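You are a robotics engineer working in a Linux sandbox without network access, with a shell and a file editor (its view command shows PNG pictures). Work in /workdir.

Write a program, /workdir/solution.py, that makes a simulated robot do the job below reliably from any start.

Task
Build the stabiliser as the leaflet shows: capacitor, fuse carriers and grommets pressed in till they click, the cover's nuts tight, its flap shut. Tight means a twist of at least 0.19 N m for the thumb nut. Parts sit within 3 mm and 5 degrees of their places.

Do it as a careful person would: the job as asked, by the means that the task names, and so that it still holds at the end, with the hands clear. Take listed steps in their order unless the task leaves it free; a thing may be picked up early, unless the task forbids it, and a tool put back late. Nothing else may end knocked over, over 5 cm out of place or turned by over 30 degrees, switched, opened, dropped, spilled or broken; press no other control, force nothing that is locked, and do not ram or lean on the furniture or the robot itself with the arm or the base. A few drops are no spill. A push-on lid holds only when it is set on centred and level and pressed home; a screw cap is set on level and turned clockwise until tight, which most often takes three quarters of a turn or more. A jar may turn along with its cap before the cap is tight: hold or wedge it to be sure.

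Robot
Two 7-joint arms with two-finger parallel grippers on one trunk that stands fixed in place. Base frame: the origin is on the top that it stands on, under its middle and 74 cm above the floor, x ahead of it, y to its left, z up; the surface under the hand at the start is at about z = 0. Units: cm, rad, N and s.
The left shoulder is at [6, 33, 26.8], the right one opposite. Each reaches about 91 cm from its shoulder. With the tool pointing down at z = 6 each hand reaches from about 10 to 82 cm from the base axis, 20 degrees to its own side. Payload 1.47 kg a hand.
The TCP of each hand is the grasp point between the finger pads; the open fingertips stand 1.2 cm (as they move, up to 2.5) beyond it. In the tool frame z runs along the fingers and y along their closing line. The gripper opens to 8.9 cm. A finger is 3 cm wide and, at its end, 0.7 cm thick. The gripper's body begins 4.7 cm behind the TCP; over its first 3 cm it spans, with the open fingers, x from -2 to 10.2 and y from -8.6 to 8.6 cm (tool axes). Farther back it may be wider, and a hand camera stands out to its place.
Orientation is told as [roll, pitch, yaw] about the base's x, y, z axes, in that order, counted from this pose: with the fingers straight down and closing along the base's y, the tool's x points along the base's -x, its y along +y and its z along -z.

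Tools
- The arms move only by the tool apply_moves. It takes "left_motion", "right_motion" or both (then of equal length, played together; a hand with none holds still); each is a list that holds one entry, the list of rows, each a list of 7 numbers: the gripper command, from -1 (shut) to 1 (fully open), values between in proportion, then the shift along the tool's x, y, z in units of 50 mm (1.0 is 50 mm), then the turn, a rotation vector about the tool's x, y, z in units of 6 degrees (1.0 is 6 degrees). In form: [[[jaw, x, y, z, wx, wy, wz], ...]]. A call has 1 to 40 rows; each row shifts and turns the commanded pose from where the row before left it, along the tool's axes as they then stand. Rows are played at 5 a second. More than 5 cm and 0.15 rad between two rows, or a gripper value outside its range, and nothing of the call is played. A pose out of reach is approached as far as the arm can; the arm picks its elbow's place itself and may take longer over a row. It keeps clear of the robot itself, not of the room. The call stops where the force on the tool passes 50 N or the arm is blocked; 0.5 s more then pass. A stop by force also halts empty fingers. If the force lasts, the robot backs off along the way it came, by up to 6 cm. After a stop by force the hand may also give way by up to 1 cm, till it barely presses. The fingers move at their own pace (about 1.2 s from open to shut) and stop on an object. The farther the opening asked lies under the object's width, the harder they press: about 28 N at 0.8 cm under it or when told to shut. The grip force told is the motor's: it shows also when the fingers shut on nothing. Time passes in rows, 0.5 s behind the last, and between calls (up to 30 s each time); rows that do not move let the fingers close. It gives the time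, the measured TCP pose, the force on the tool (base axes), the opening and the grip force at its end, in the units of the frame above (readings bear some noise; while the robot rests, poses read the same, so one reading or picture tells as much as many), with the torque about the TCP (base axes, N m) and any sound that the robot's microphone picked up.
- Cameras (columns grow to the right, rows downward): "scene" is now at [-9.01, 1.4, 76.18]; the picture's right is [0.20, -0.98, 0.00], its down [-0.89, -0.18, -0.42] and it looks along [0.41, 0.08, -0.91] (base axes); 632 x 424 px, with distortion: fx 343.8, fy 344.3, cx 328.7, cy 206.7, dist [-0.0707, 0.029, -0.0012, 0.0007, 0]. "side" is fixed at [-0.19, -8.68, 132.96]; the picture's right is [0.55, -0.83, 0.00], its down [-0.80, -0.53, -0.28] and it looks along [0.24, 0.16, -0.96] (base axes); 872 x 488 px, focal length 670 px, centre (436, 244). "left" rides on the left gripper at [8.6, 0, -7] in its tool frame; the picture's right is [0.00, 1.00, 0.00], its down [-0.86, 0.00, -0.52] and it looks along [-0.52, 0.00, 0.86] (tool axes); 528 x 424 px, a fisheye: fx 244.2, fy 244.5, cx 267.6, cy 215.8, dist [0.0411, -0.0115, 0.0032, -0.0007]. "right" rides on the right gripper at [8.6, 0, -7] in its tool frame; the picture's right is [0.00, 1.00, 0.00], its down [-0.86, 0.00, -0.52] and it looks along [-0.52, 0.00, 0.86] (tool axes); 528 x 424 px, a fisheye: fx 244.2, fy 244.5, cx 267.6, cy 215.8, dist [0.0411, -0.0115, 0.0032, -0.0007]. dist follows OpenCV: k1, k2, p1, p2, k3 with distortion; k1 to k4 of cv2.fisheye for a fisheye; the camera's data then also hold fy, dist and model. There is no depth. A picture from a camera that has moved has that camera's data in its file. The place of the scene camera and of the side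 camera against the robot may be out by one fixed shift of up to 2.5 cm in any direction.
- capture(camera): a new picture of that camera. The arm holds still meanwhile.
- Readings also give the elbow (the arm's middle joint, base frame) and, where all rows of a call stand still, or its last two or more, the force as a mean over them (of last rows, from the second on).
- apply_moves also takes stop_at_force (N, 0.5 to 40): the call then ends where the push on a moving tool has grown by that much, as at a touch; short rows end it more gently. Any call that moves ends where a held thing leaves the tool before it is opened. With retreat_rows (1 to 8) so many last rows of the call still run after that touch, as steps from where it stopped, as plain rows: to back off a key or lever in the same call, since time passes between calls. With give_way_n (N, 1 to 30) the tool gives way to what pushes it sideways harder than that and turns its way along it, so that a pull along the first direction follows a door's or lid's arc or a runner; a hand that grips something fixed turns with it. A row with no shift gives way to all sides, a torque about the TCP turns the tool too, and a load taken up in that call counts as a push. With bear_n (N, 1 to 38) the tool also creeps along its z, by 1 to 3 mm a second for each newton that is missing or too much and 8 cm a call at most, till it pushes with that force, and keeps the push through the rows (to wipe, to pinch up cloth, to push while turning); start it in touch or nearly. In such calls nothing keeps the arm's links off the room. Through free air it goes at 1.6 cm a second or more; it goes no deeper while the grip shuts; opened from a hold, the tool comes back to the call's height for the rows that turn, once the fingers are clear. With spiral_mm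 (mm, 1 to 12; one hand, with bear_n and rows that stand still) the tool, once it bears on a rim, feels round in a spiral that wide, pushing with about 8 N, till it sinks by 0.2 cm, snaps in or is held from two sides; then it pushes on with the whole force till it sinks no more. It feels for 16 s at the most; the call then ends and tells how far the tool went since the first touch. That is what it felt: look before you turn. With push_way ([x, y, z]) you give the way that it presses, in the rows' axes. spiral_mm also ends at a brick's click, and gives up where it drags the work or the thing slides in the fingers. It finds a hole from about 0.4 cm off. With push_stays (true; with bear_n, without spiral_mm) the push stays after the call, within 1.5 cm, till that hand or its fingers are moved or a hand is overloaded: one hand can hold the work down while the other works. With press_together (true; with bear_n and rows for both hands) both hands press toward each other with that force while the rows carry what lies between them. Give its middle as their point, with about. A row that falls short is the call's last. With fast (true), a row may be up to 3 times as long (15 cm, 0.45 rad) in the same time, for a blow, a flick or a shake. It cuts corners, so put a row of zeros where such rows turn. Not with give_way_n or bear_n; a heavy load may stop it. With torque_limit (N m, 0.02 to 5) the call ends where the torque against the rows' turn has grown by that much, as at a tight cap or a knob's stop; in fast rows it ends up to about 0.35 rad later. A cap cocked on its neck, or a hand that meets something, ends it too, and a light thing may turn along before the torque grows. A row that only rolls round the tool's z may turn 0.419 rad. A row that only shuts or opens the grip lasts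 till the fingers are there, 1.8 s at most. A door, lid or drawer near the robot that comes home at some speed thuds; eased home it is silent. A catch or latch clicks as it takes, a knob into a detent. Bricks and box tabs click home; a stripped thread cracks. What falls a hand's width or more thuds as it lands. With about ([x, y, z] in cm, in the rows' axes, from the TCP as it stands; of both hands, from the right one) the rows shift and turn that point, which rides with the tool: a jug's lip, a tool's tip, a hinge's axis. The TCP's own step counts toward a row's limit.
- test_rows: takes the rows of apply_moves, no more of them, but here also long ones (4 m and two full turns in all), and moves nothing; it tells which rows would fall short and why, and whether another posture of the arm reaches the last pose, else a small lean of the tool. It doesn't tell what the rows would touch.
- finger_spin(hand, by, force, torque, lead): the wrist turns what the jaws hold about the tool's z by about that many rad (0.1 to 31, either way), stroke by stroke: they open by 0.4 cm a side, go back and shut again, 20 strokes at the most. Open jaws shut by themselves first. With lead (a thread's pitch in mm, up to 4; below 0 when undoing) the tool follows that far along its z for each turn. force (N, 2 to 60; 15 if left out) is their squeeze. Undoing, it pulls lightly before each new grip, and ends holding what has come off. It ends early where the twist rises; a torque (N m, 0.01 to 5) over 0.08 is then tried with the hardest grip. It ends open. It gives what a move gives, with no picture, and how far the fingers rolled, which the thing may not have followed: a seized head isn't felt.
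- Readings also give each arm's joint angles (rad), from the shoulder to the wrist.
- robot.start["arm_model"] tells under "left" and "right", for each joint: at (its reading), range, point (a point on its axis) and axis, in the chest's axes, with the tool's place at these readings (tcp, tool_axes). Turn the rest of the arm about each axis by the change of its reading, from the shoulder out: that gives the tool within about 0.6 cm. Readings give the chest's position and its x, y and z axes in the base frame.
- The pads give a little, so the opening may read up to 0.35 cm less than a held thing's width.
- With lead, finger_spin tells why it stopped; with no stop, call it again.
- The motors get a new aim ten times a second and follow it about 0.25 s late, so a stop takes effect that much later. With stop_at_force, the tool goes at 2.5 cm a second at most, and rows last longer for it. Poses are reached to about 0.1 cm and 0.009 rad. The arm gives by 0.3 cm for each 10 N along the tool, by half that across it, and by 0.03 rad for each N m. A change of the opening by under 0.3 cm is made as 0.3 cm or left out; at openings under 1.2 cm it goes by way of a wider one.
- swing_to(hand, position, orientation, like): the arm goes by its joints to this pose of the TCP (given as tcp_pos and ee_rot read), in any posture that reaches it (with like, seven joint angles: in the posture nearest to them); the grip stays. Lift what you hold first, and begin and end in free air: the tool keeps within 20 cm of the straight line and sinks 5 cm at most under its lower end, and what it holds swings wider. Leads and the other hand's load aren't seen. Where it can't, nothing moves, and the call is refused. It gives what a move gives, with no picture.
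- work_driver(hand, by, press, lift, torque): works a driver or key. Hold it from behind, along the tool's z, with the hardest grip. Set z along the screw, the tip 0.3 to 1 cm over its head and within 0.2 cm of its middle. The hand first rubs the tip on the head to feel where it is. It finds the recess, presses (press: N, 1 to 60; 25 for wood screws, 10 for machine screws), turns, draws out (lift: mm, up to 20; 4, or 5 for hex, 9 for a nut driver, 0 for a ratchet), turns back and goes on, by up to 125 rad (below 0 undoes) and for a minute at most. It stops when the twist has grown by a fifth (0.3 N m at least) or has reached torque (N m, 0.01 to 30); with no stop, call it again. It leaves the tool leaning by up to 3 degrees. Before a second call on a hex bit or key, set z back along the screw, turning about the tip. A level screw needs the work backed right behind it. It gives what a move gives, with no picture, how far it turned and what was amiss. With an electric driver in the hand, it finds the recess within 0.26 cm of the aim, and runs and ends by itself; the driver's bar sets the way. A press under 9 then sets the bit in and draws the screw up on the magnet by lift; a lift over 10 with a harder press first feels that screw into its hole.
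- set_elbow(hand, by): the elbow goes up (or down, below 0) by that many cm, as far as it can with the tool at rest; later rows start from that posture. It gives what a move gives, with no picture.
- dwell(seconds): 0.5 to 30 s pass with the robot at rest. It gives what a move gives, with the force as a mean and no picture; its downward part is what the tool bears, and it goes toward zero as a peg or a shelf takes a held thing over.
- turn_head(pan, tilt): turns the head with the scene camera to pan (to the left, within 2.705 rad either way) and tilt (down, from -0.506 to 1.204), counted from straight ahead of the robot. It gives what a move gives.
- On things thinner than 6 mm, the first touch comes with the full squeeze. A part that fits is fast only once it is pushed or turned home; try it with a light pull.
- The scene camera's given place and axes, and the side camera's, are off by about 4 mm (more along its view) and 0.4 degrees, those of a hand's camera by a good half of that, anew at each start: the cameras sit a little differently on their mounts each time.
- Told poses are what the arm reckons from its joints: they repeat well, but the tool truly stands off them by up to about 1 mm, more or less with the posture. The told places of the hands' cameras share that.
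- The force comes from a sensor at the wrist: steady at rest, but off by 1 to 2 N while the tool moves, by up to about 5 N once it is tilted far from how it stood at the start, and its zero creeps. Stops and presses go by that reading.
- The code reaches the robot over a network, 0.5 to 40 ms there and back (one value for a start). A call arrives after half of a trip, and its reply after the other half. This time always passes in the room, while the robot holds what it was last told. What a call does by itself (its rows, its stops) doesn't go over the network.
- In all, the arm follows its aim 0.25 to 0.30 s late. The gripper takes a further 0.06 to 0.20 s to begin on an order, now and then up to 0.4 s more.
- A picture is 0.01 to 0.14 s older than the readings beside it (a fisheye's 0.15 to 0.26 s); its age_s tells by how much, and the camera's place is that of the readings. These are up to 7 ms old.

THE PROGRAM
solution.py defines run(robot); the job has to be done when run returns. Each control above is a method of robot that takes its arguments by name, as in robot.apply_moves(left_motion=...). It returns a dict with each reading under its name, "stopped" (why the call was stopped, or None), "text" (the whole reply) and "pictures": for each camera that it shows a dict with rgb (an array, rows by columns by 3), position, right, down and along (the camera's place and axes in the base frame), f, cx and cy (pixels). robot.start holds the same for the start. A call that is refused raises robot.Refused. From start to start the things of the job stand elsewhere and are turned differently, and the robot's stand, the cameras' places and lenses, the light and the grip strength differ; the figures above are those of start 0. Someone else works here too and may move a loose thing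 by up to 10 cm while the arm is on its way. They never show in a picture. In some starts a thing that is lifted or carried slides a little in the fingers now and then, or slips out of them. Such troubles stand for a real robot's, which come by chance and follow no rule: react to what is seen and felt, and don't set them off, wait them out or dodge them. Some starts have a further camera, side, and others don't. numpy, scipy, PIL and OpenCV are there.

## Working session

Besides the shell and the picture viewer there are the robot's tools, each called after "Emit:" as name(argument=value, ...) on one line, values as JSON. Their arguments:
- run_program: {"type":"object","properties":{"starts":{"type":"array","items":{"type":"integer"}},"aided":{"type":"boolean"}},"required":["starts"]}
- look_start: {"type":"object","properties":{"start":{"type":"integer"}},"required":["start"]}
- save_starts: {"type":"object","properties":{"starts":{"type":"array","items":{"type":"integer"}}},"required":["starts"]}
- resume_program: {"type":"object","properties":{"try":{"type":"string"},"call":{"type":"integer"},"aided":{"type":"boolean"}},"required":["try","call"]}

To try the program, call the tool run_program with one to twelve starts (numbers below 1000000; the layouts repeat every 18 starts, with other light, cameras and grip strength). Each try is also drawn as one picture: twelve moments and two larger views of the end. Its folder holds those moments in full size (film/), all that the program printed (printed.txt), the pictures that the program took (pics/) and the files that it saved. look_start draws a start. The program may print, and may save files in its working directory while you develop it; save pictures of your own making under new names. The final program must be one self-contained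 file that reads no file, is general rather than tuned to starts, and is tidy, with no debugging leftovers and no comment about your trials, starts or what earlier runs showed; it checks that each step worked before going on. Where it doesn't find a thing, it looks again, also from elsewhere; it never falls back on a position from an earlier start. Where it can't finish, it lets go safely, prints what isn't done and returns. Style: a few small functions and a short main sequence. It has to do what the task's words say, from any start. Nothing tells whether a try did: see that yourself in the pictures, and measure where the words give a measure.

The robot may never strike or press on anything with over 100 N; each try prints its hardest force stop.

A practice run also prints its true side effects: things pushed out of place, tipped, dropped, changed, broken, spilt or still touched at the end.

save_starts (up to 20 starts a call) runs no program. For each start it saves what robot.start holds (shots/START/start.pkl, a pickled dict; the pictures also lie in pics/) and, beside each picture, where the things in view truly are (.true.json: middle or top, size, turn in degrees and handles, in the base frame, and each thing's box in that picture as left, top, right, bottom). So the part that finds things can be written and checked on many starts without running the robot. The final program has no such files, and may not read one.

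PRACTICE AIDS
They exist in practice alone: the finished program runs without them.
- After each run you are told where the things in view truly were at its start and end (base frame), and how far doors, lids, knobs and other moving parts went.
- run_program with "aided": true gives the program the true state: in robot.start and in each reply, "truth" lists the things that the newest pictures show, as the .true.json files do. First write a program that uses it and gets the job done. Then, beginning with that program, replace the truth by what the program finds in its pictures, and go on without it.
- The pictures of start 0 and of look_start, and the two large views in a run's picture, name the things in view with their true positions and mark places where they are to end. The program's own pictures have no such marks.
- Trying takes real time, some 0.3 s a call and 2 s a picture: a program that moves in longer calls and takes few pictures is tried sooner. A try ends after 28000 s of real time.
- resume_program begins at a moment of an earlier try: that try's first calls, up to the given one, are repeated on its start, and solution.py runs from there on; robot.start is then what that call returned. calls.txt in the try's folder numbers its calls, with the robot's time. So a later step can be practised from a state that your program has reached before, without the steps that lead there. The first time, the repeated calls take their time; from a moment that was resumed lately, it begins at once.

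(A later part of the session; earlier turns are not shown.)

```bash
cd /workdir && cat src/g_look.py src/b_parts.py
```

```text
# ---------------------------------------------------------------------------- looking and finding

SURVEY = {"left": [(28, 10), (40, 34), (22, 28), (12, 10), (42, 8)],
          "right": [(28, -12), (44, -20), (46, -44), (28, -42), (12, -16)]}
# How far a fit may shift and turn things, and a camera on its mount.
FLAT = np.array([1, 1, 0.002, 0.0002, 0.0002, 0.3])
LOOSE = np.array([1, 1, 0.7, 0.1, 0.1, 0.3])
MOUNT = np.array([0.2, 0.2, 0.3, 0.004, 0.004, 0.004])


def wake(robot):
    """Finds the walls with the head camera and chooses where each arm waits."""
    room = Room()
    arms = [Arm(robot, side, room) for side in ("left", "right")]
    arms[0].other, arms[1].other = arms[::-1]
    robot.turn_head(pan=-0.6, tilt=1.05)
    room.find_walls([View(reply["pictures"]["scene"]) for reply in (robot.start, robot.capture(camera="scene"))], 2.5)
    for arm in arms:
        arm.line(shift(z=max(35 - arm.pose[2, 3], 0)) @ arm.pose, OPEN)
        arm.home = arm.joints
    for arm in arms:
        places = shift(arm.points[0, 0] + np.array([[20], [28]]), arm.points[0, 1] * np.array([1, 1.25]), 50)
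        joints, cost = arm.postures(chain(places, around(8), DOWN))
        arm.home = joints[cost.argmin()]
    return arms


def first_of(plans):
    """Carries out the cheapest plan that works. A plan is a cost, an arm, a goal, a posture and whatever else."""
    plans = [plan for plan in plans if np.isfinite(plan[0])]
    costs = np.array([plan[0] + 2 * plan[1].room.whim() for plan in plans])
    for _ in plans[:12]:
        plan = plans[costs.argmin()]
        with contextlib.suppress(NoWay):
            plan[1].travel(*plan[2:4])
            return plan
        costs += [np.inf if other is plan else (other[1] is plan[1]) / (0.3 + norm(other[3] - plan[3])) for other in plans]
    raise NoWay("no arm can get there")


def look(arms, point, distances=(19, 25, 32), pitches=(0, 12, 23, 34, 45), apart=()):
    """Takes a picture of a point in plain sight: from above, or else from a side unlike those of the views in apart."""
    room, plans = arms[0].room, []
    turned = chain(around(12), turn("y", np.array(pitches)), DOWN)
    sight = (turned @ arms[0].eye @ turn("x", 8))[:, :3, 2]
    sameness = 2 * norm(sight[:, :2], axis=1) * (not apart)
    for view in apart:
        swing = np.arccos(np.clip(sight @ (point - origin(view.pose)) / norm(point - origin(view.pose)), -1, 1))
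        roll = np.arccos(np.clip(turned[:, :3, 1] @ view.tool[:3, 1], -1, 1))
        sameness += 4 * np.maximum(0, 0.7 - swing) + 2 * np.maximum(0, 1.5 - roll) - 6 * sight[:, 2] / len(apart)
    for arm, distance in itertools.product(arms, distances):
        eyes, hand = point - distance * sight, arm.hand()
        goals = shift(*(eyes - origin(turned @ arm.eye)).T) @ turned
        free = np.flatnonzero(room.gap(place(goals, hand[:, :3]), hand[:, 3]) > 1.5)
        if len(free):
            joints, cost = arm.postures(goals[free])
            cost += 0.12 * distance + 3 * room.hides(point, eyes[free]) + sameness[free] + 1.5 * (not arm.other.parked)
            plans += [(cost[k], arm, goals[free[k]], joints[k]) for k in np.argsort(cost)[:4]]
    view = first_of(plans)[1].picture()
    room.carve(view)
    return view


def candidates(room, kind, views, count=6):
    """Where the views show things of a kind lying on the table, and how well, the likeliest first."""
    for spot in spots(kind, views, count):
        _, quality, pose = match(kind, best_views(kind, views, spot), spot)[0]
        thing = Thing(kind, pose)
        if quality > 0.18 and not room.in_case(thing.centre):
            yield quality, thing.centre


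def flush_edge(pose, view):
    """A standing grommet's true pose, told from above: its top edge is flush, while the others have a dark groove."""
    def tone(x, y):
        return view.read(view.colour[..., :3], view.project(origin(pose @ shift(x, y, 2.4)))).mean(0) * [1, 3, 3]
    along = np.linspace(-0.5, 0.5, 7)
    middle = min((tone(along, y) for y in (-0.07, 0, 0.07)), key=lambda colour: colour[0])
    if min(tone(along, y)[0] for y in (-0.42, 0.42)) < middle[0] + 0.14:
        return pose
    top = min((-1, 1), key=lambda end: norm(tone(end * np.array([0.95, 1.05]), 0) - middle))
    return pose @ shift(z=1.2) @ turn("y", 90 * top) @ shift(z=-1.2)


def examine(kind, views, spot):
    """Fits a thing closely: flat on the table unless it clearly lies on something."""
    flat, raised = match(kind, views, spot), match(kind, views, spot, (0.5, 1.5, 2.5))
    perched = kind is cover or kind is carrier and flat[0][2][2, 2] > 0.9 or raised[0][0] > 1.15 * flat[0][0]
    matches = raised if perched else flat
    fits = [(quality, *refine(kind, pose, views, LOOSE if perched else FLAT))
            for score, quality, pose in matches if score >= 0.85 * matches[0][0]]
    quality, pose, share, _ = max(fits, key=lambda fit: fit[2], default=(0, None, 0, None))
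    if quality + share > 0.92:
        return Thing(kind, flush_edge(pose, views[0]) if kind is grommet and pose[2, 2] > 0.7 else pose, perched)


def search_table(arms, kind, spot):
    """Looks for a part near a spot, from two sides. Returns it, or None, and the views."""
    room, distances = arms[0].room, np.array([17, 23, 30]) + 0.7 * kind.size
    views = [look(arms, spot, distances)]
    seen = [(norm(centre - spot) - 20 * quality, centre) for quality, centre in candidates(room, kind, views, 3) if norm(centre - spot) < 12]
    spot = min(seen, key=lambda sight: sight[0], default=(0, spot))[1]
    views.append(look(arms, spot, distances, apart=views))
    thing = examine(kind, views, spot)
    return (None if thing is None or room.in_case(thing.centre) else thing), views


def search_case(arms, kind):
    """Looks for a part that has fallen into the case or on to it. Returns it, or None, and the views."""
    room, unit = arms[0].room, arms[0].room.unit
    views = [look(arms, point, (20, 26)) for point in place(unit.pose, [[-5, 0, 4], [5, 0, 4]])]
    for view in views:
        view.expect(unit)
        for seat in (seat for other, seat in room.seated if other is kind):
            view.blank(kind.solid, unit.pose @ seat, 0.3)
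    fits = [match(kind, views, spot, ground=unit)[0] for view in views for spot in strays(kind, view)]
    _, quality, pose = max(fits, key=lambda fit: fit[0] * max(fit[1], 0), default=(0, 0, None))
    return (Thing(kind, pose, True) if quality > 0.3 else None), views


def find(arms, kind, near=None):
    """Finds a loose part: near a given spot, or where the survey hints at one, or in the case.

    After a setback the case is searched first, as a part that fell into it may be in the way of its twin."""
    room = arms[0].room
    leads = [(1, near)] if near is not None else list(candidates(room, kind, room.views))
    merits = np.array([quality - 0.08 * rank + 0.3 * room.whim() for rank, (quality, _) in enumerate(leads)])
    searches = [functools.partial(search_table, arms, kind, leads[k][1]) for k in np.argsort(-merits)[:3]]
    searches.insert(0 if room.setbacks % 2 and near is None else (merits > 0.4).sum() or 1, functools.partial(search_case, arms, kind))
    for search in searches:
        with contextlib.suppress(NoWay):
            thing, views = search()
            if thing:
                room.clear(kind.solid, thing.pose, 0.9)
                return thing, views
    raise Trouble(f"no {kind.name} is to be seen")


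def survey(arms):
    """Maps the table from above with both hand cameras, and finds the case on it."""
    room, views = arms[0].room, []
    kind = room.unit.kind if room.unit else case
    for arm in arms:
        for x, y in SURVEY[arm.side]:
            with contextlib.suppress(NoWay):
                views.append(look([arm], np.array([x, max(y, room.right + 12), 0]), (34, 44), (23, 38)))
    room.find_walls(views, 0.5)
    room.redraw(views)
    fits = [match(kind, best_views(kind, views, spot), spot)[0] for spot in spots(kind, views, 2)]
    if not fits:
        raise Trouble("the case is nowhere to be seen")
    room.unit = Thing(kind, max(fits, key=lambda fit: fit[1])[2])
    room.unit.pose = refine(kind, room.unit.pose, best_views(kind, views, room.unit.centre), FLAT)[0]
    room.clear(kind.solid, room.unit.pose, 1.3)
    for solid in room.fixtures:
        room.clear(solid, np.eye(4), 1)


def calibrate(arm):
    """Finds how the hand's camera sits on its mount, by looking at the case from three sides."""
    unit, views = arm.room.unit, []
    for _ in range(3):
        views.append(look([arm], unit.centre, (24, 30, 38), apart=views))
    pose, share, mount = refine(unit.kind, unit.pose, views, FLAT, mount=MOUNT, reaches=(8, 6, 3, 2, 2))
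    if share < 0.55:
        raise Trouble("the case is not where it was")
    unit.pose, arm.mount, arm.calibrated = pose, arm.mount @ mount, True
# ---------------------------------------------------------------------------- the parts

FUSES, NOTCHES, STUDS = (-2.1, -6.1), (1.4, 6.02), (-9.57, 9.57)
WALLS = [((-10.7, 10.7), (4.8, 5)), ((-10.7, -10.5), (-5, 5)), ((10.5, 10.7), (-5, 5)),
         ((-10.7, 0.56), (-5, -4.8)), ((2.24, 5.18), (-5, -4.8)), ((6.86, 10.7), (-5, -4.8))]
CASE = Solid(box("blue", span(0, 10.7), span(0, 5), (0, 0.8)), box("blue", (0, 7), (-5, -4.8), (0, 3.6)),
             *[box("rim blue", x, y, (0, 6.6)) for x, y in WALLS],
             box("shade", FUSES, span(0, 2.5), (0.3, 0.85)), *[box("white shade", span(x, 1.2), span(0, 2.5), (0.3, 3.4)) for x in FUSES],
             *[box("shade", span(x, 0.175), span(y, 0.556), (3.4, 3.41)) for x in FUSES for y in (-1.4, 1.4)],
             *[box("blue", span(x, 0.9), span(0, 0.9), (0, 6.57)) for x in STUDS],
             *[disc("any", x, 0, 0.25, (6.57, 8.2)) for x in STUDS],
             box("any", span(2.3, 2.25), span(2.3, 1.1), (0.3, 4.95)), box("any", (0.8, 3.8), (0.1, 4.5), (1, 4.2)),
             disc("any", 6.8, 1.4, 1.65, (0.3, 2.27)))
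OPEN_FLAP = [box("any", span(-4, 3.75), y, z) for y, z in (((3.1, 4.2), (0.8, 3)), ((3.9, 5), (3, 5.2)), ((4.6, 5.8), (5.2, 7.3)))]
COVER = Solid(*[box("white shade", x, span(0, 5.2), (0.65, 0.8)) for x in ((-0.1, 10.95), (-10.95, -7.9))],
              *[box("white shade", (-7.9, -0.1), (3.32 * side, 5.2 * side), (0.65, 0.8)) for side in (-1, 1)],
              *[box("any", span(0, 10.95), (5.05 * side, 5.2 * side), (0, 0.65)) for side in (-1, 1)],
              *[box("any", (10.8 * side, 10.95 * side), span(0, 5.2), (0, 0.65)) for side in (-1, 1)],
              box("black soot", span(0.8, 0.55), span(0, 3), (3, 4.2)),
              *[box("any", span(0.8, 0.4), span(y, 0.4), (0.8, 3)) for y in (-2.5, 2.5)],
              *OPEN_FLAP, box("any", span(-4, 0.7), (5, 6.6), (4.8, 6.3)),
              *[disc("any", x, 0, 0.7, (0.8, 1.2)) for x in STUDS],
              *[box("shade", span(5 + 2.39 * column, 1), span(0.757 * row, 0.13), (0.8, 0.81))
                for column in (-1, 0, 1) for row in np.arange(-4.5, 5)])
CAPACITOR = Solid(disc("navy teal", 0, 0, 1.37, (0.05, 4.45)), *[disc("steel shade", 0, 0, 1.33, z) for z in ((0, 0.05), (4.45, 4.5))])
CARRIER = Solid(box("brown umber", span(0, 0.97), span(0, 2.27), (1.13, 3.47)),
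                *[box("brass olive", span(0, 0.1), span(y, 0.5), (0, 1.13)) for y in (-1.4, 1.4)])
GROMMET = Solid(*[box("black soot", span(0, 1.2), (0.2 * side, 0.63 * side), (0, 2.4)) for side in (-1, 1)],
                box("soot", span(0, 0.82), span(0, 0.2), (0.38, 2.38)), box("black soot", span(0, 0.82), span(0, 0.2), (2.38, 2.4)))
NUT = Solid(disc("brass olive", 0, 0, 1.24, (0.4, 1.4)), disc("brass olive", 0, 0, 0.65, (0, 0.4)), disc("shade", 0, 0, 0.33, (-0.01, 1.41)))


def grips(width, *ways, frame=np.eye(4)):
    """Ways to hold a part, as its width and the tool's pose on it. Each way names the tool's lean and where the fingertips are."""
    return [(width, frame @ shift(x, 0, z) @ turn("y", lean) @ DOWN @ turn("z", roll) @ shift(z=-fingertip(width)))
            for lean, x, z in ways for roll in (0, 180)]


class Kind:
    """A kind of thing: its shape, its telling colours with their heights, and how it may lie and be held.

    Its turns leave it as it is. Its entry is how far it stays above its seat if it misses, how much deeper it surely
    goes if not, and the force to feel that with."""

    def __init__(self, name, solid, signs, lying=(), turns=around(1), holds=(), stands=(0,), lean=45, entry=None):
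        self.name, self.solid, self.signs, self.turns, self.holds = name, solid, signs, turns, holds
        self.lean, self.entry, self.size = lean, entry, norm(solid.corners[0] - solid.centre)
        self.rough = Solid(*[piece for piece, half in zip(solid.pieces, np.sort(solid.half)) if half[1] * half[2] > 0.004 * self.size ** 2])
        self.strokes = [shape.edges(0.1 * self.size ** 0.6) for shape in (solid, self.rough)]
        self.rests, self.stands = self.on_table([("y", 0), *lying]), self.on_table([("y", angle) for angle in stands])

    def on_table(self, ways):
        centred = np.array([turn(*way) for way in ways]) @ shift(*-self.solid.centre)
        return shift(z=-place(centred, self.solid.corners)[..., 2].min(1)) @ centred

    def fit_cost(self, grip):
        return 0 if -grip[2, 2] > np.cos(np.radians(self.lean + 1)) else np.inf

    def joined(self, part, seat):
        """This kind with a part in it."""
        pieces = [(colour if part is cover else "any", low + origin(seat), high + origin(seat), is_round)
                  for colour, low, high, is_round in part.solid.pieces]
        return Kind(self.name, Solid(*self.solid.pieces, *pieces), [("white", 6.8)] if part is cover else self.signs)


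class Thing:
    def __init__(self, kind, pose, raised=False):
        self.kind, self.pose, self.raised = kind, pose, raised

    @property
    def centre(self):
        return place(self.pose, [self.kind.solid.centre])[0]


ACROSS = turn("z", 90)
case = Kind("case", CASE, [("blue", 3)], holds=[hold for x, y in ((2, 4.9), (-4, 4.9), (-2, -4.9))
                                               for hold in grips(0.2, (0, 0, 4.8), (25, 0, 5), (-25, 0, 5), frame=shift(x, y))])
cover = Kind("cover", COVER, [("white", 1.5)], entry=(1.55, 1.1, 4),
             holds=grips(1.08, (0, 0, 2.6), (20, -0.3, 2.5), (-20, 0.3, 2.5), (-33, 0.5, 2.6), (-45, 0.7, 2.7), frame=shift(0.8) @ ACROSS))
capacitor = Kind("capacitor", CAPACITOR, [("steel", 4.5), ("navy", 2.2)], [("y", 90)], chain(around(24), [shift(), shift(z=4.5) @ DOWN]),
                 grips(2.76, (0, 0, 2.8), (20, -0.2, 2.8), (45, 0, 2.6)), entry=(1.47, 0.7, 5))
carrier = Kind("fuse carrier", CARRIER, [("brown", 1.6)], [("y", 90), ("y", 180), ("x", 90)], around(2),
               grips(4.6, (0, 0, 1.5), (20, 0, 1.9), (35, 0.4, 2.1), (45, 0.3, 2.35), (57, 0.1, 2.3), (70, -0.2, 2.3), (90, -0.7, 2.3),
                     (110, -0.2, 2.3), (123, 0.1, 2.3), (135, 0.3, 2.2), (180, 0, 3.1))
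               + grips(2, (0, 0, 1.5), (45, 0.3, 2.3), (135, 0.3, 2.25), frame=ACROSS)
               + grips(3.47, (0, 0, -0.7), frame=shift(z=1.735) @ turn("y", 90) @ ACROSS), [90], entry=(1.1, 0.3, 8))
grommet = Kind("grommet", GROMMET, [("black", 1.4)], [("x", 90)], around(2),
               grips(1.27, (0, 0, 0.7), (20, -0.1, 0.9), (33, -0.1, 1.1), (45, 0.1, 1.3))
               + grips(2.4, (0, 0, 0.7), (25, 0, 0.9), (45, 0.6, 1.3), frame=ACROSS), lean=33, entry=(3.3, 1.3, 5))
nut = Kind("thumb nut", NUT, [("brass", 1.1)], [("y", 90), ("y", 180)], around(12),
           grips(2.48, (0, 0, 0.3), (15, -0.3, 0.65), (30, -0.6, 1), (45, -0.6, 1.3), (85, -0.6, 1.7), (120, -0.8, -0.05)),
           [0, 25, 100], lean=0, entry=(1.27, 0.4, 3))
```

```bash
cd /workdir && cat src/d_fitting.py && cat dev/debug.py && cat tools/lg
```

```text
# ---------------------------------------------------------------------------- fitting shapes to pictures

def about(pose, point, steps):
    """The pose, shifted and turned about one of its points by steps in the room's axes."""
    pivot = shift(*np.moveaxis(place(pose, [point])[..., 0, :], -1, 0))
    return pivot @ nudge(steps) @ inv(pivot) @ pose


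def judge(kind, views, spot, count=26):
    """A function that scores poses near a spot by the colours, and tells how much of what it might score that is."""
    samples, limit = [], 0
    for view in views:
        steps = np.linspace(-1, 1, count) * (1.1 * kind.size + 0.7) * view.focus[0] / norm(spot - origin(view.pose))
        pixels = view.project(spot) + np.reshape(np.meshgrid(steps, steps), (2, -1)).T
        pixels = pixels[view.read(view.clear, pixels)]
        colours, usual, behind = (view.read(image, pixels) for image in (view.colour, view.usual, view.depth))
        table = {name: evidence(colours, usual, name) for name in set(kind.rough.paints)}
        gains = np.array([table[name] for name in kind.rough.paints[:-1]] + [0 * usual])
        samples.append((origin(view.pose), view.rays(pixels), behind, gains))
        limit += np.max([table[name] for name, _ in kind.signs if name in table], 0, initial=0).sum()

    def verdict(poses):
        total, area = 0, 0
        for eye, rays, behind, gains in samples:
            depth, paint = kind.rough.cast(poses, eye, rays)
            paint[depth > behind + 0.4] = -1
            total, area = total + gains[paint, np.arange(len(rays))].sum(1), area + (paint >= 0).sum(1)
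        return total / (np.maximum(area, limit) + 10), total
    return verdict


def settle(kind, poses, ground):
    """The poses, lifted out of the table, or else set down on a thing."""
    if ground is None:
        return shift(z=-np.minimum(place(poses, kind.solid.corners)[..., 2].min(1), 0)) @ poses
    balls = kind.rough.balls(0.4)
    return shift(z=ground.kind.solid.support(place(inv(ground.pose) @ poses, balls[:, :3]), balls[:, 3])) @ poses


def match(kind, views, spot, heights=(0,), ground=None):
    """For each way that a thing may lie near a spot, the best first: its score, how well it explains the colours, and its pose.

    Given heights above the table to start from, or something that it has fallen on, the thing may also lie raised and tilted."""
    verdict, random = judge(kind, views, spot), np.random.default_rng(0)
    tilt = 0.3 if ground else 0.07 * any(heights)
    spread = np.array([0.6, 0.6, 0.5 * any(heights), tilt, tilt, min(0.3, 1.2 / kind.size)])
    best = []
    for rest in kind.rests:
        poses = settle(kind, chain(shift(*spot[:2], np.array(heights)), around(18), rest), ground)
        score = verdict(poses)[1]
        for scale in np.repeat([1, 0.6, 0.35, 0.2, 0.1], 2 if tilt else 1):
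            keep = np.argsort(-score)[:int(3 + 6 * scale)]
            fresh = about(poses[random.choice(keep, 50)], kind.solid.centre, random.normal(size=(50, 6)) * spread * scale)
            fresh[:len(keep)] = about(poses[keep], kind.solid.middle[0], [0, 0, 0, 0, 0, np.pi])
            fresh = settle(kind, fresh, ground)
            poses, score = np.vstack([poses[keep], fresh]), np.r_[score[keep], verdict(fresh)[1]]
        best.append(poses[score.argmax()])
    quality, score = verdict(np.array(best))
    return [(score[k], quality[k], best[k]) for k in np.argsort(-score)]


def trace(kind, pose, view, reach):
    """Points on the shape's visible edges, the ways across them, and the pixels at which the picture has them."""
    starts, ends = kind.strokes[reach > 2]
    points = (starts + ends) / 2
    pixels, along = view.project(place(pose, points)), view.project(place(pose, ends)) - view.project(place(pose, starts))
    across = along[:, ::-1] * [1, -1] / (norm(along, axis=1, keepdims=True) + 1e-9)
    depths, paints = kind.solid.cast(pose[None], origin(view.pose), view.rays(pixels + np.multiply.outer([-0.5, 0.5], across)))
    sides = kind.solid.paints[paints]
    vague = np.isin(sides, ("shade", "blue"))
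    keep = ((sides[0] != sides[1]) & (sides != "any").all(0) & ~vague.all(0) & (depths.max(0) > norm(place(pose, points) - origin(view.pose), axis=1) - 0.3)
            & view.read(view.clear, pixels + np.multiply.outer([-2, 2], across)).all(0) & (norm(along, axis=1) > 0.6))
    points, pixels, across, sides, vague = points[keep], pixels[keep], across[keep], sides[:, keep], vague[:, keep]
    if not len(points):
        return points, across, pixels
    offsets = np.arange(-reach - 1.5, reach + 1.6, 0.5)
    line = (pixels[:, None] + offsets[:, None] * across[:, None]).astype(np.float32)
    rgb, colours = (cv2.remap(image, line, None, cv2.INTER_CUBIC) for image in (view.rgb, view.colour))
    left, right = alike = np.full((2,) + line.shape[:2], 0.3)
    for name in set(sides[~vague]):
        alike[sides == name] = likeness(colours, name)[np.nonzero(sides == name)[1]] + 0.003
    lean = np.log(left / right)
    slope = norm(rgb[:, 4:] - rgb[:, :-4], axis=-1)
    before, at, after = slope[:, :-2], slope[:, 1:-1], slope[:, 2:]
    merit = at * (at >= before) * (at > after) * np.clip(lean[:, 1:-5] - lean[:, 5:-1], 0, 1) * np.sqrt(left[:, :-6] * right[:, 6:])
    peak = offsets[3:-3] + 0.25 * (after - before) / np.maximum(2 * at - before - after, 1e-6)
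    offset = np.where(merit.max(1) > 0.3, peak[np.arange(len(peak)), merit.argmax(1)], 99)
    return points, across, pixels + offset[:, None] * across


def refine(kind, pose, views, freedom, frame=None, mount=np.zeros(6), reaches=(6, 3, 2, 2)):
    """Pulls a pose on to the edges in the pictures, as far as its freedom in that frame lets it.

    Returns the pose, the share of its edges that were met, and a correction of the camera's mount within the given freedom."""
    frame = shift(*place(pose, [kind.solid.centre])[0]) if frame is None else frame
    scale, state = np.r_[freedom, mount], np.zeros(12)

    def seen(view, states):
        return view.pose @ inv(nudge(states[..., 6:] * mount)) @ inv(view.pose) @ frame @ nudge(states[..., :6] * freedom) @ inv(frame) @ pose

    for reach in reaches:
        traces = [trace(kind, seen(view, state), view, reach) for view in views]
        weight = np.concatenate([np.full(len(points), 150 / (len(points) + 30)) for points, _, _ in traces])
        for tolerance in (0.8 * reach, 0.5 * reach + 0.5, 0.3 * reach + 0.9):
            states = state + 0.01 * np.eye(13, 12, -1)
            misfit = np.hstack([((view.project(place(seen(view, states), points)) - target) * across).sum(-1)
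                                for view, (points, across, target) in zip(views, traces)])
            slopes = (misfit[1:] - misfit[0]) / 0.01
            pull = slopes * weight / (1 + (misfit[0] / tolerance) ** 2) ** 2
            state = state - np.linalg.solve(pull @ slopes.T + np.eye(12), pull @ misfit[0] + state)
    step = state * scale
    return frame @ nudge(step[:6]) @ inv(frame) @ pose, (abs(misfit[0]) < 1).sum() / (len(weight) + 5), nudge(step[6:])


def spots(kind, views, count):
    """The likeliest places for a thing: where a top view of it fits the maps of its telling colours, above all the last."""
    steps = np.arange(-int(kind.size / CELL) - 3, int(kind.size / CELL) + 4) * CELL
    rays = np.stack(np.meshgrid(steps, steps, [-200], indexing="ij"), -1).reshape(-1, 3)
    tops = kind.rough.paints[kind.rough.cast(chain(around(24), kind.rests), [0, 0, 200], rays)[1]].reshape(-1, len(steps), len(steps))
    fits = []
    for colour, height in kind.signs:
        points, shown, seen = FLOOR + [0, 0, height], 0, 0.3
        for view in views:
            pixels = view.project(points)
            weight = view.read(view.clear, pixels) * (30 / norm(points - origin(view.pose), axis=-1)) ** 3
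            shown, seen = shown + weight * likeness(view.read(view.colour, pixels), colour), seen + weight
        fits.append(np.max([cv2.filter2D(shown / seen, -1, mask / mask.sum() - ~mask / (~mask).sum(), borderType=cv2.BORDER_CONSTANT)
                            for mask in tops == colour if mask.any()], 0).clip(0))
    fit = np.sqrt(fits[-1] * (0.75 * fits[0] + 0.25 * fits[-1]))
    peaks = (fit == ndimage.maximum_filter(fit, len(steps) // 4 + 2)) & (fit > 0.07)
    return FLOOR[peaks][np.argsort(-fit[peaks])[:count]] + [0, 0, kind.solid.centre[2]]


def strays(kind, view, count=3):
    """The places on the view's background thing that show most of a part's colours."""
    gains = np.max([evidence(view.colour, view.usual, name) for name, _ in kind.signs], 0) * view.clear * (view.depth < 1e3)
    blobs = ndimage.gaussian_filter(gains.clip(0), 8)
    peaks = np.argwhere((blobs == ndimage.maximum_filter(blobs, 31)) & (blobs > 0.1) & (view.depth < 1e3))
    peaks = peaks[np.argsort(-blobs[tuple(peaks.T)])[:count]]
    return origin(view.pose) + view.rays(peaks[:, ::-1]) * (ndimage.minimum_filter(view.depth, 9)[tuple(peaks.T)][:, None] - 1.5)


def best_views(kind, views, spot, count=3):
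    """The views that show most of what lies at a spot."""
    points = spot + 0.6 * kind.size * around(12)[:, :3, 0]
    merit = np.array([view.read(view.clear, view.project(points)).mean() ** 2 / norm(spot - origin(view.pose)) ** 2 for view in views])
    return [views[k] for k in np.argsort(-merit)[:count] if merit[k] > 0.2 * merit.max()]
"""dev only: logs the robot's calls, keeps the truth, saves views"""
import sys,pickle,time,numpy as np
np.set_printoptions(precision=2,suppress=True,linewidth=200)
class Spy:
    def __init__(s,robot): s.r=robot; s.start=robot.start; s.Refused=robot.Refused; s.n=0; s.truth={}; s.last=[]; s.note(robot.start); s.t0=time.time(); s.out=sys.stdout; sys.stdout=open('log.txt','w',buffering=1)
    def note(s,r):
        if r.get('truth'):
            s.last=r['truth']
            for t in r['truth']: s.truth[(t['name'],round(t['centre'][0]/2),round(t['centre'][1]/2))]=t
    def __getattr__(s,name):
        f=getattr(s.r,name)
        def call(**k):
            s.n+=1
            try: r=f(**k)
            except s.Refused as e:
                print(f'#{s.n} {name} REFUSED',str(e)[:300],{a:np.round(b,2) for a,b in k.items() if a in('position','like')}); raise
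            s.note(r)
            if name in('capture','test_rows'): print(f'#{s.n} {name}',k.get('camera',''),f'({time.time()-s.t0:.0f}s)'); return r
            h=k.get('hand') or ('left' if 'left_motion' in k else 'right')
            extra=[l[:150] for l in r['text'].split('\n') if l and not l.startswith(('left_','right_','chest','head ','time_s','left joints allow','right joints allow','stopped in','hardest','stops so','truth'))]
            opt={a:b for a,b in k.items() if a not in('hand','left_motion','right_motion','position','orientation','like')}
            if name=='finger_spin' or 'torque_limit' in k: extra=[r[h+'_wrist_torque'],r[h+'_gripper_force'],[l for l in r['text'].split('\n') if not l.startswith(('left_','right_','chest','head ','time_s','truth'))]]
            if 'stop_at_force' in k: extra+=[l for l in r['text'].split('\n') if l.startswith('hardest')]
            dq=f"dq={abs(np.array(k['like'])-r[h+'_joint angles']).max():.2f} q={np.array(r[h+'_joint angles'])}" if 'like' in k else ''
            print(f"#{s.n} {name[:5]} {h[0]} t={r.get('time_s')} p={r[h+'_tcp_pos']} F={r[h+'_force']} w={r[h+'_gripper_width']}",dq,opt or '',('STOP '+r['stopped'][:70]) if r['stopped'] else '',extra or '')
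            return r
        return call

def run(robot,main=None,before=None):
    import shutil,importlib.util,traceback
    shutil.copy('/workdir/prog.py','prog_used.py')
    import prog as P
    robot=Spy(robot); log=[]
    def yaw(p): return np.degrees(np.arctan2(p[1,0],p[0,0]))
    def near(name,c):
        ts=[t for t in robot.last if name.split()[-1] in t['name']]
        if not ts: return ''
        t=min(ts,key=lambda t:np.linalg.norm(np.array(t['centre'])-c)); return f"truth {t['centre']} yaw {t.get('yaw')} tilt {t.get('tilt')}"
    def wrap(name,show,owner=P):
        f=getattr(owner,name)
        def g(*a,**k):
            t=time.process_time(); r=f(*a,**k); s=show(r,*a,**k)
            if s: print(f'  {name} [{time.process_time()-t:.1f}s]',s)
            return r
        setattr(owner,name,g)
    def pic(v,arm):
        log.append(dict(n=robot.n,side=arm.side,tool=v.tool,opening=arm.width,pose=v.pose,truth=robot.last,held=arm.held and (arm.held.kind.name,arm.held.pose),unit=arm.room.unit and arm.room.unit.pose,joined=len(arm.room.unit.kind.solid.pieces) if arm.room.unit else 0,caller=sys._getframe(2).f_code.co_name))
        pickle.dump(dict(log=log,truth=list(robot.truth.values()),height=arm.room.height),open('log.pkl','wb'))
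    wrap('picture',pic,P.Arm)
    def ref(r,kind,pose,views,freedom,frame=None,**k):
        c=P.Thing(kind,r[0]).centre; d=P.step_of(P.inv(frame)@r[0]@P.inv(pose)@frame) if frame is not None else np.r_[c-P.Thing(kind,pose).centre,P.step_of(r[0]@P.inv(pose))[3:]]
        return f"{kind.name} c={c} yaw={yaw(r[0]):.1f} up={r[0][2,:3]} share={r[1]:.2f} moved={d[:3]} {np.degrees(d[3:]).round(1)} {near(kind.name,c)}"+(f" mount={P.step_of(r[2])*[1,1,1,57,57,57]}" if 'mount' in k else '')
    wrap('refine',ref)
    wrap('match',lambda r,kind,views,spot,h=None,ground=None:f"{kind.name} n={len(views)} c={P.Thing(kind,r[0][2]).centre} up={r[0][2][2,:3]} q={r[0][1]:.2f} s={[round(x[0]) for x in r]}"+(' raised' if h else ' ground' if ground else ''))
    wrap('choose',lambda r,*a:'; '.join(f"{c:.1f} {arm.side} w{h[0]} lean{np.degrees(np.arccos(-h[1][2,2])):.0f} cam{h[1][2,0]:.1f} {'' if t is None else P.origin(t)}" for c,arm,h,t in r) or 'NONE')
    wrap('find_walls',lambda r,room,*a:f'{room.right:.1f} {room.back:.1f}',P.Room)
    init=P.Trouble.__init__
    def tinit(s,*a): print('  TROUBLE',type(s).__name__,*a,'<',[sys._getframe(i).f_code.co_name for i in (1,2,3)]); Exception.__init__(s,*a)
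    P.Trouble.__init__=tinit
    tr=P.Arm.travel; dumps=[]
    def travel(arm,goal,joints):
        try: return tr(arm,goal,joints)
        except P.NoWay:
            if len(dumps)<12:
                import copy
                a,b,room=copy.copy(arm),copy.copy(arm.other),copy.copy(arm.room); room.views=[]; room.tree=None
                for x,y in((a,b),(b,a)): x.robot=x.reply=None; x.room=room; x.other=y
                dumps.append(robot.n); pickle.dump((a,goal,joints),open(f'noway{len(dumps)}_{robot.n}.pkl','wb'))
            raise
    P.Arm.travel=travel
    at=P.attempt
    def attempt(arms,step,*args):
        print('== STEP',step.__name__,getattr(args[0],'name','') if args else '',f'call {robot.n} cpu {time.process_time():.0f}')
        return at(arms,step,*args)
    wrap('push_home',lambda r,*a:'PUSHHOME'); wrap('handier_places',lambda r,arms,pose:r and f'MOVECASE {P.origin(pose)[:2]} {yaw(pose):.0f} > {P.origin(r[0][1][-1])[:2]} {yaw(r[0][1][-1]):.0f} cost {r[0][0]:.1f}')
    P.attempt=attempt
    fe,ln,br,state=P.feel,P.Arm.line,P.bear,{}
    def where(arm):
        g=state['goal']; return (arm.pose[:3,3]-g[:3,3])@arm.room.unit.pose[:3,:3]
    def feel(arm,goal):
        state.update(goal=goal,n=''); r=fe(arm,goal); print(f"  OFFER {state['n']}{'+' if r else '-'}"); return r
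    def bear(arm,force,track,**k):
        a=where(arm); br(arm,force,track,**k); b=where(arm); how='s' if k else 'x' if abs(track[9]@arm.room.unit.pose[:3,0])>.1 else 'y'
        state['n']+=f"{how}{b[2]:.2f} "; print(f"  PROBE bear {how} from {a} to {b} F {arm.force} {arm.reply['stopped']}")
    def line(arm,goal,*a,**k):
        r=ln(arm,goal,*a,**k); who=sys._getframe(1).f_code.co_name
        if who in('feel','press_down','screw_on') and 'stop_at_force' in k and 'goal' in state:
            if who=='feel' and k['stop_at_force']!=6: state['n']+=f"{where(arm)[2]:.2f} "
            print(f"  PROBE {who} {k['stop_at_force']:.0f}N end {where(arm)} tilt {np.degrees(P.step_of(P.inv(state['goal'])@arm.pose)[3:]).round(1)} F {arm.force} {'stop' if not r else ''} {arm.room.heard}")
        return r
    P.feel,P.Arm.line,P.bear=feel,line,bear
    wrap('snatches',lambda r,*a:'SNATCH '+('; '.join(f"{c:.1f} {arm.side} w{h[0]:.1f}" for c,arm,h,t in r[:3]) or 'NONE'))
    wrap('search_case',lambda r,arms,kind:'INCASE '+(f"{r[0].centre} local {P.place(P.inv(arms[0].room.unit.pose),[r[0].centre])[0]} {near(kind.name,r[0].centre)}" if r[0] else 'nothing'))
    wrap('flush_edge',lambda r,pose,view:f"up={r[2,:3]} {near('grommet',pose[:3,3])}")
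    if before: before(robot)
    try: (main or P.run)(robot)
    except Exception: traceback.print_exc(file=sys.stdout)
    print(f'== END call {robot.n} cpu {time.process_time():.0f}')

def resumed(robot,tryname,done):
    """arms as they were in an earlier try, with `done` parts in the case"""
    import prog as P,re
    n=int(tryname.split('start')[1])%18
    st=pickle.load(open(f'/workdir/shots/{n}/start.pkl','rb')); now=robot.start; robot.start=st
    room=P.Room(); arms=[P.Arm(robot,s,room) for s in('left','right')]; arms[0].other,arms[1].other=arms[::-1]
    L=pickle.load(open(f'/workdir/runs/{tryname}/log.pkl','rb'))
    room.right,room.back=[float(x) for x in re.findall(r'find_walls \S+ (\S+) (\S+)',open(f'/workdir/runs/{tryname}/log.txt').read())[-1]]
    for a in arms:
        places=P.shift(a.points[0,0]+np.array([[20],[28]]),a.points[0,1]*np.array([1,1.25]),50)
        j,c=a.postures(P.chain(places,P.around(8),P.DOWN)); a.home=j[c.argmin()]
    r=robot.dwell(seconds=.5)
    for a in arms:
        a.take(r); a.opening=a.width; e=[e for e in L['log'] if e['side']==a.side][-1]; a.mount=P.inv(e['tool']@a.eye)@e['pose']; a.calibrated=True
    kind=P.case
    seats=[a[1:] for a in P.PARTS.values()]; room.seated=seats[:done]
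    for k,s in seats[:done]: kind=kind.joined(k,s)
    room.unit=P.Thing(kind,L['log'][-1]['unit']); room.free[:]=P.LEVELS>=L['height'][...,None]; room.index()
    return arms
#!/bin/bash
# short log of runs: tools/lg 020
for d in /workdir/runs/$1*; do echo "#### ${d##*/}"; grep -E "^==|TROUBLE|OFFER|INJECT drop|SNATCH|INCASE|PUSHHOME|MOVECASE|leant|REFUSED|Error|^Stopped" $d/log.txt | sed -E 's/  TROUBLE (Trouble )?/!/; s/  OFFER/o/; s/  INJECT drop .* (u=\S+).*/DROP \1/; s/.*SNATCH (\S+).*/snatch \1/; s/.*INCASE .*local (\[[^]]*\]).*/incase \1/; s/.*PUSHHOME/push/; s/.*MOVECASE.*/MOVE/; s/.*INCASE nothing/incase none/; s/.*injected.*//; s/== STEP /\n/; s/ cpu.*//; s/^#[0-9]+ swing_to REFUSED (.{25}).*/REF \1/; s/NoWay the arm finds no free way.*/nw/; s/ < \[.(\w+).*/<\1/; s/^#([0-9]+) .*leant(.{60}).*/LEANT \1 \2/' | uniq -c | sed -E 's/^ *1 //; s/^ *([0-9]+) (.*)/\2 x\1/' | tr '\n' ';' | sed -E 's/;;+/\n/g; s/^;//' | cut -c1-${2:-600}; echo; done
```

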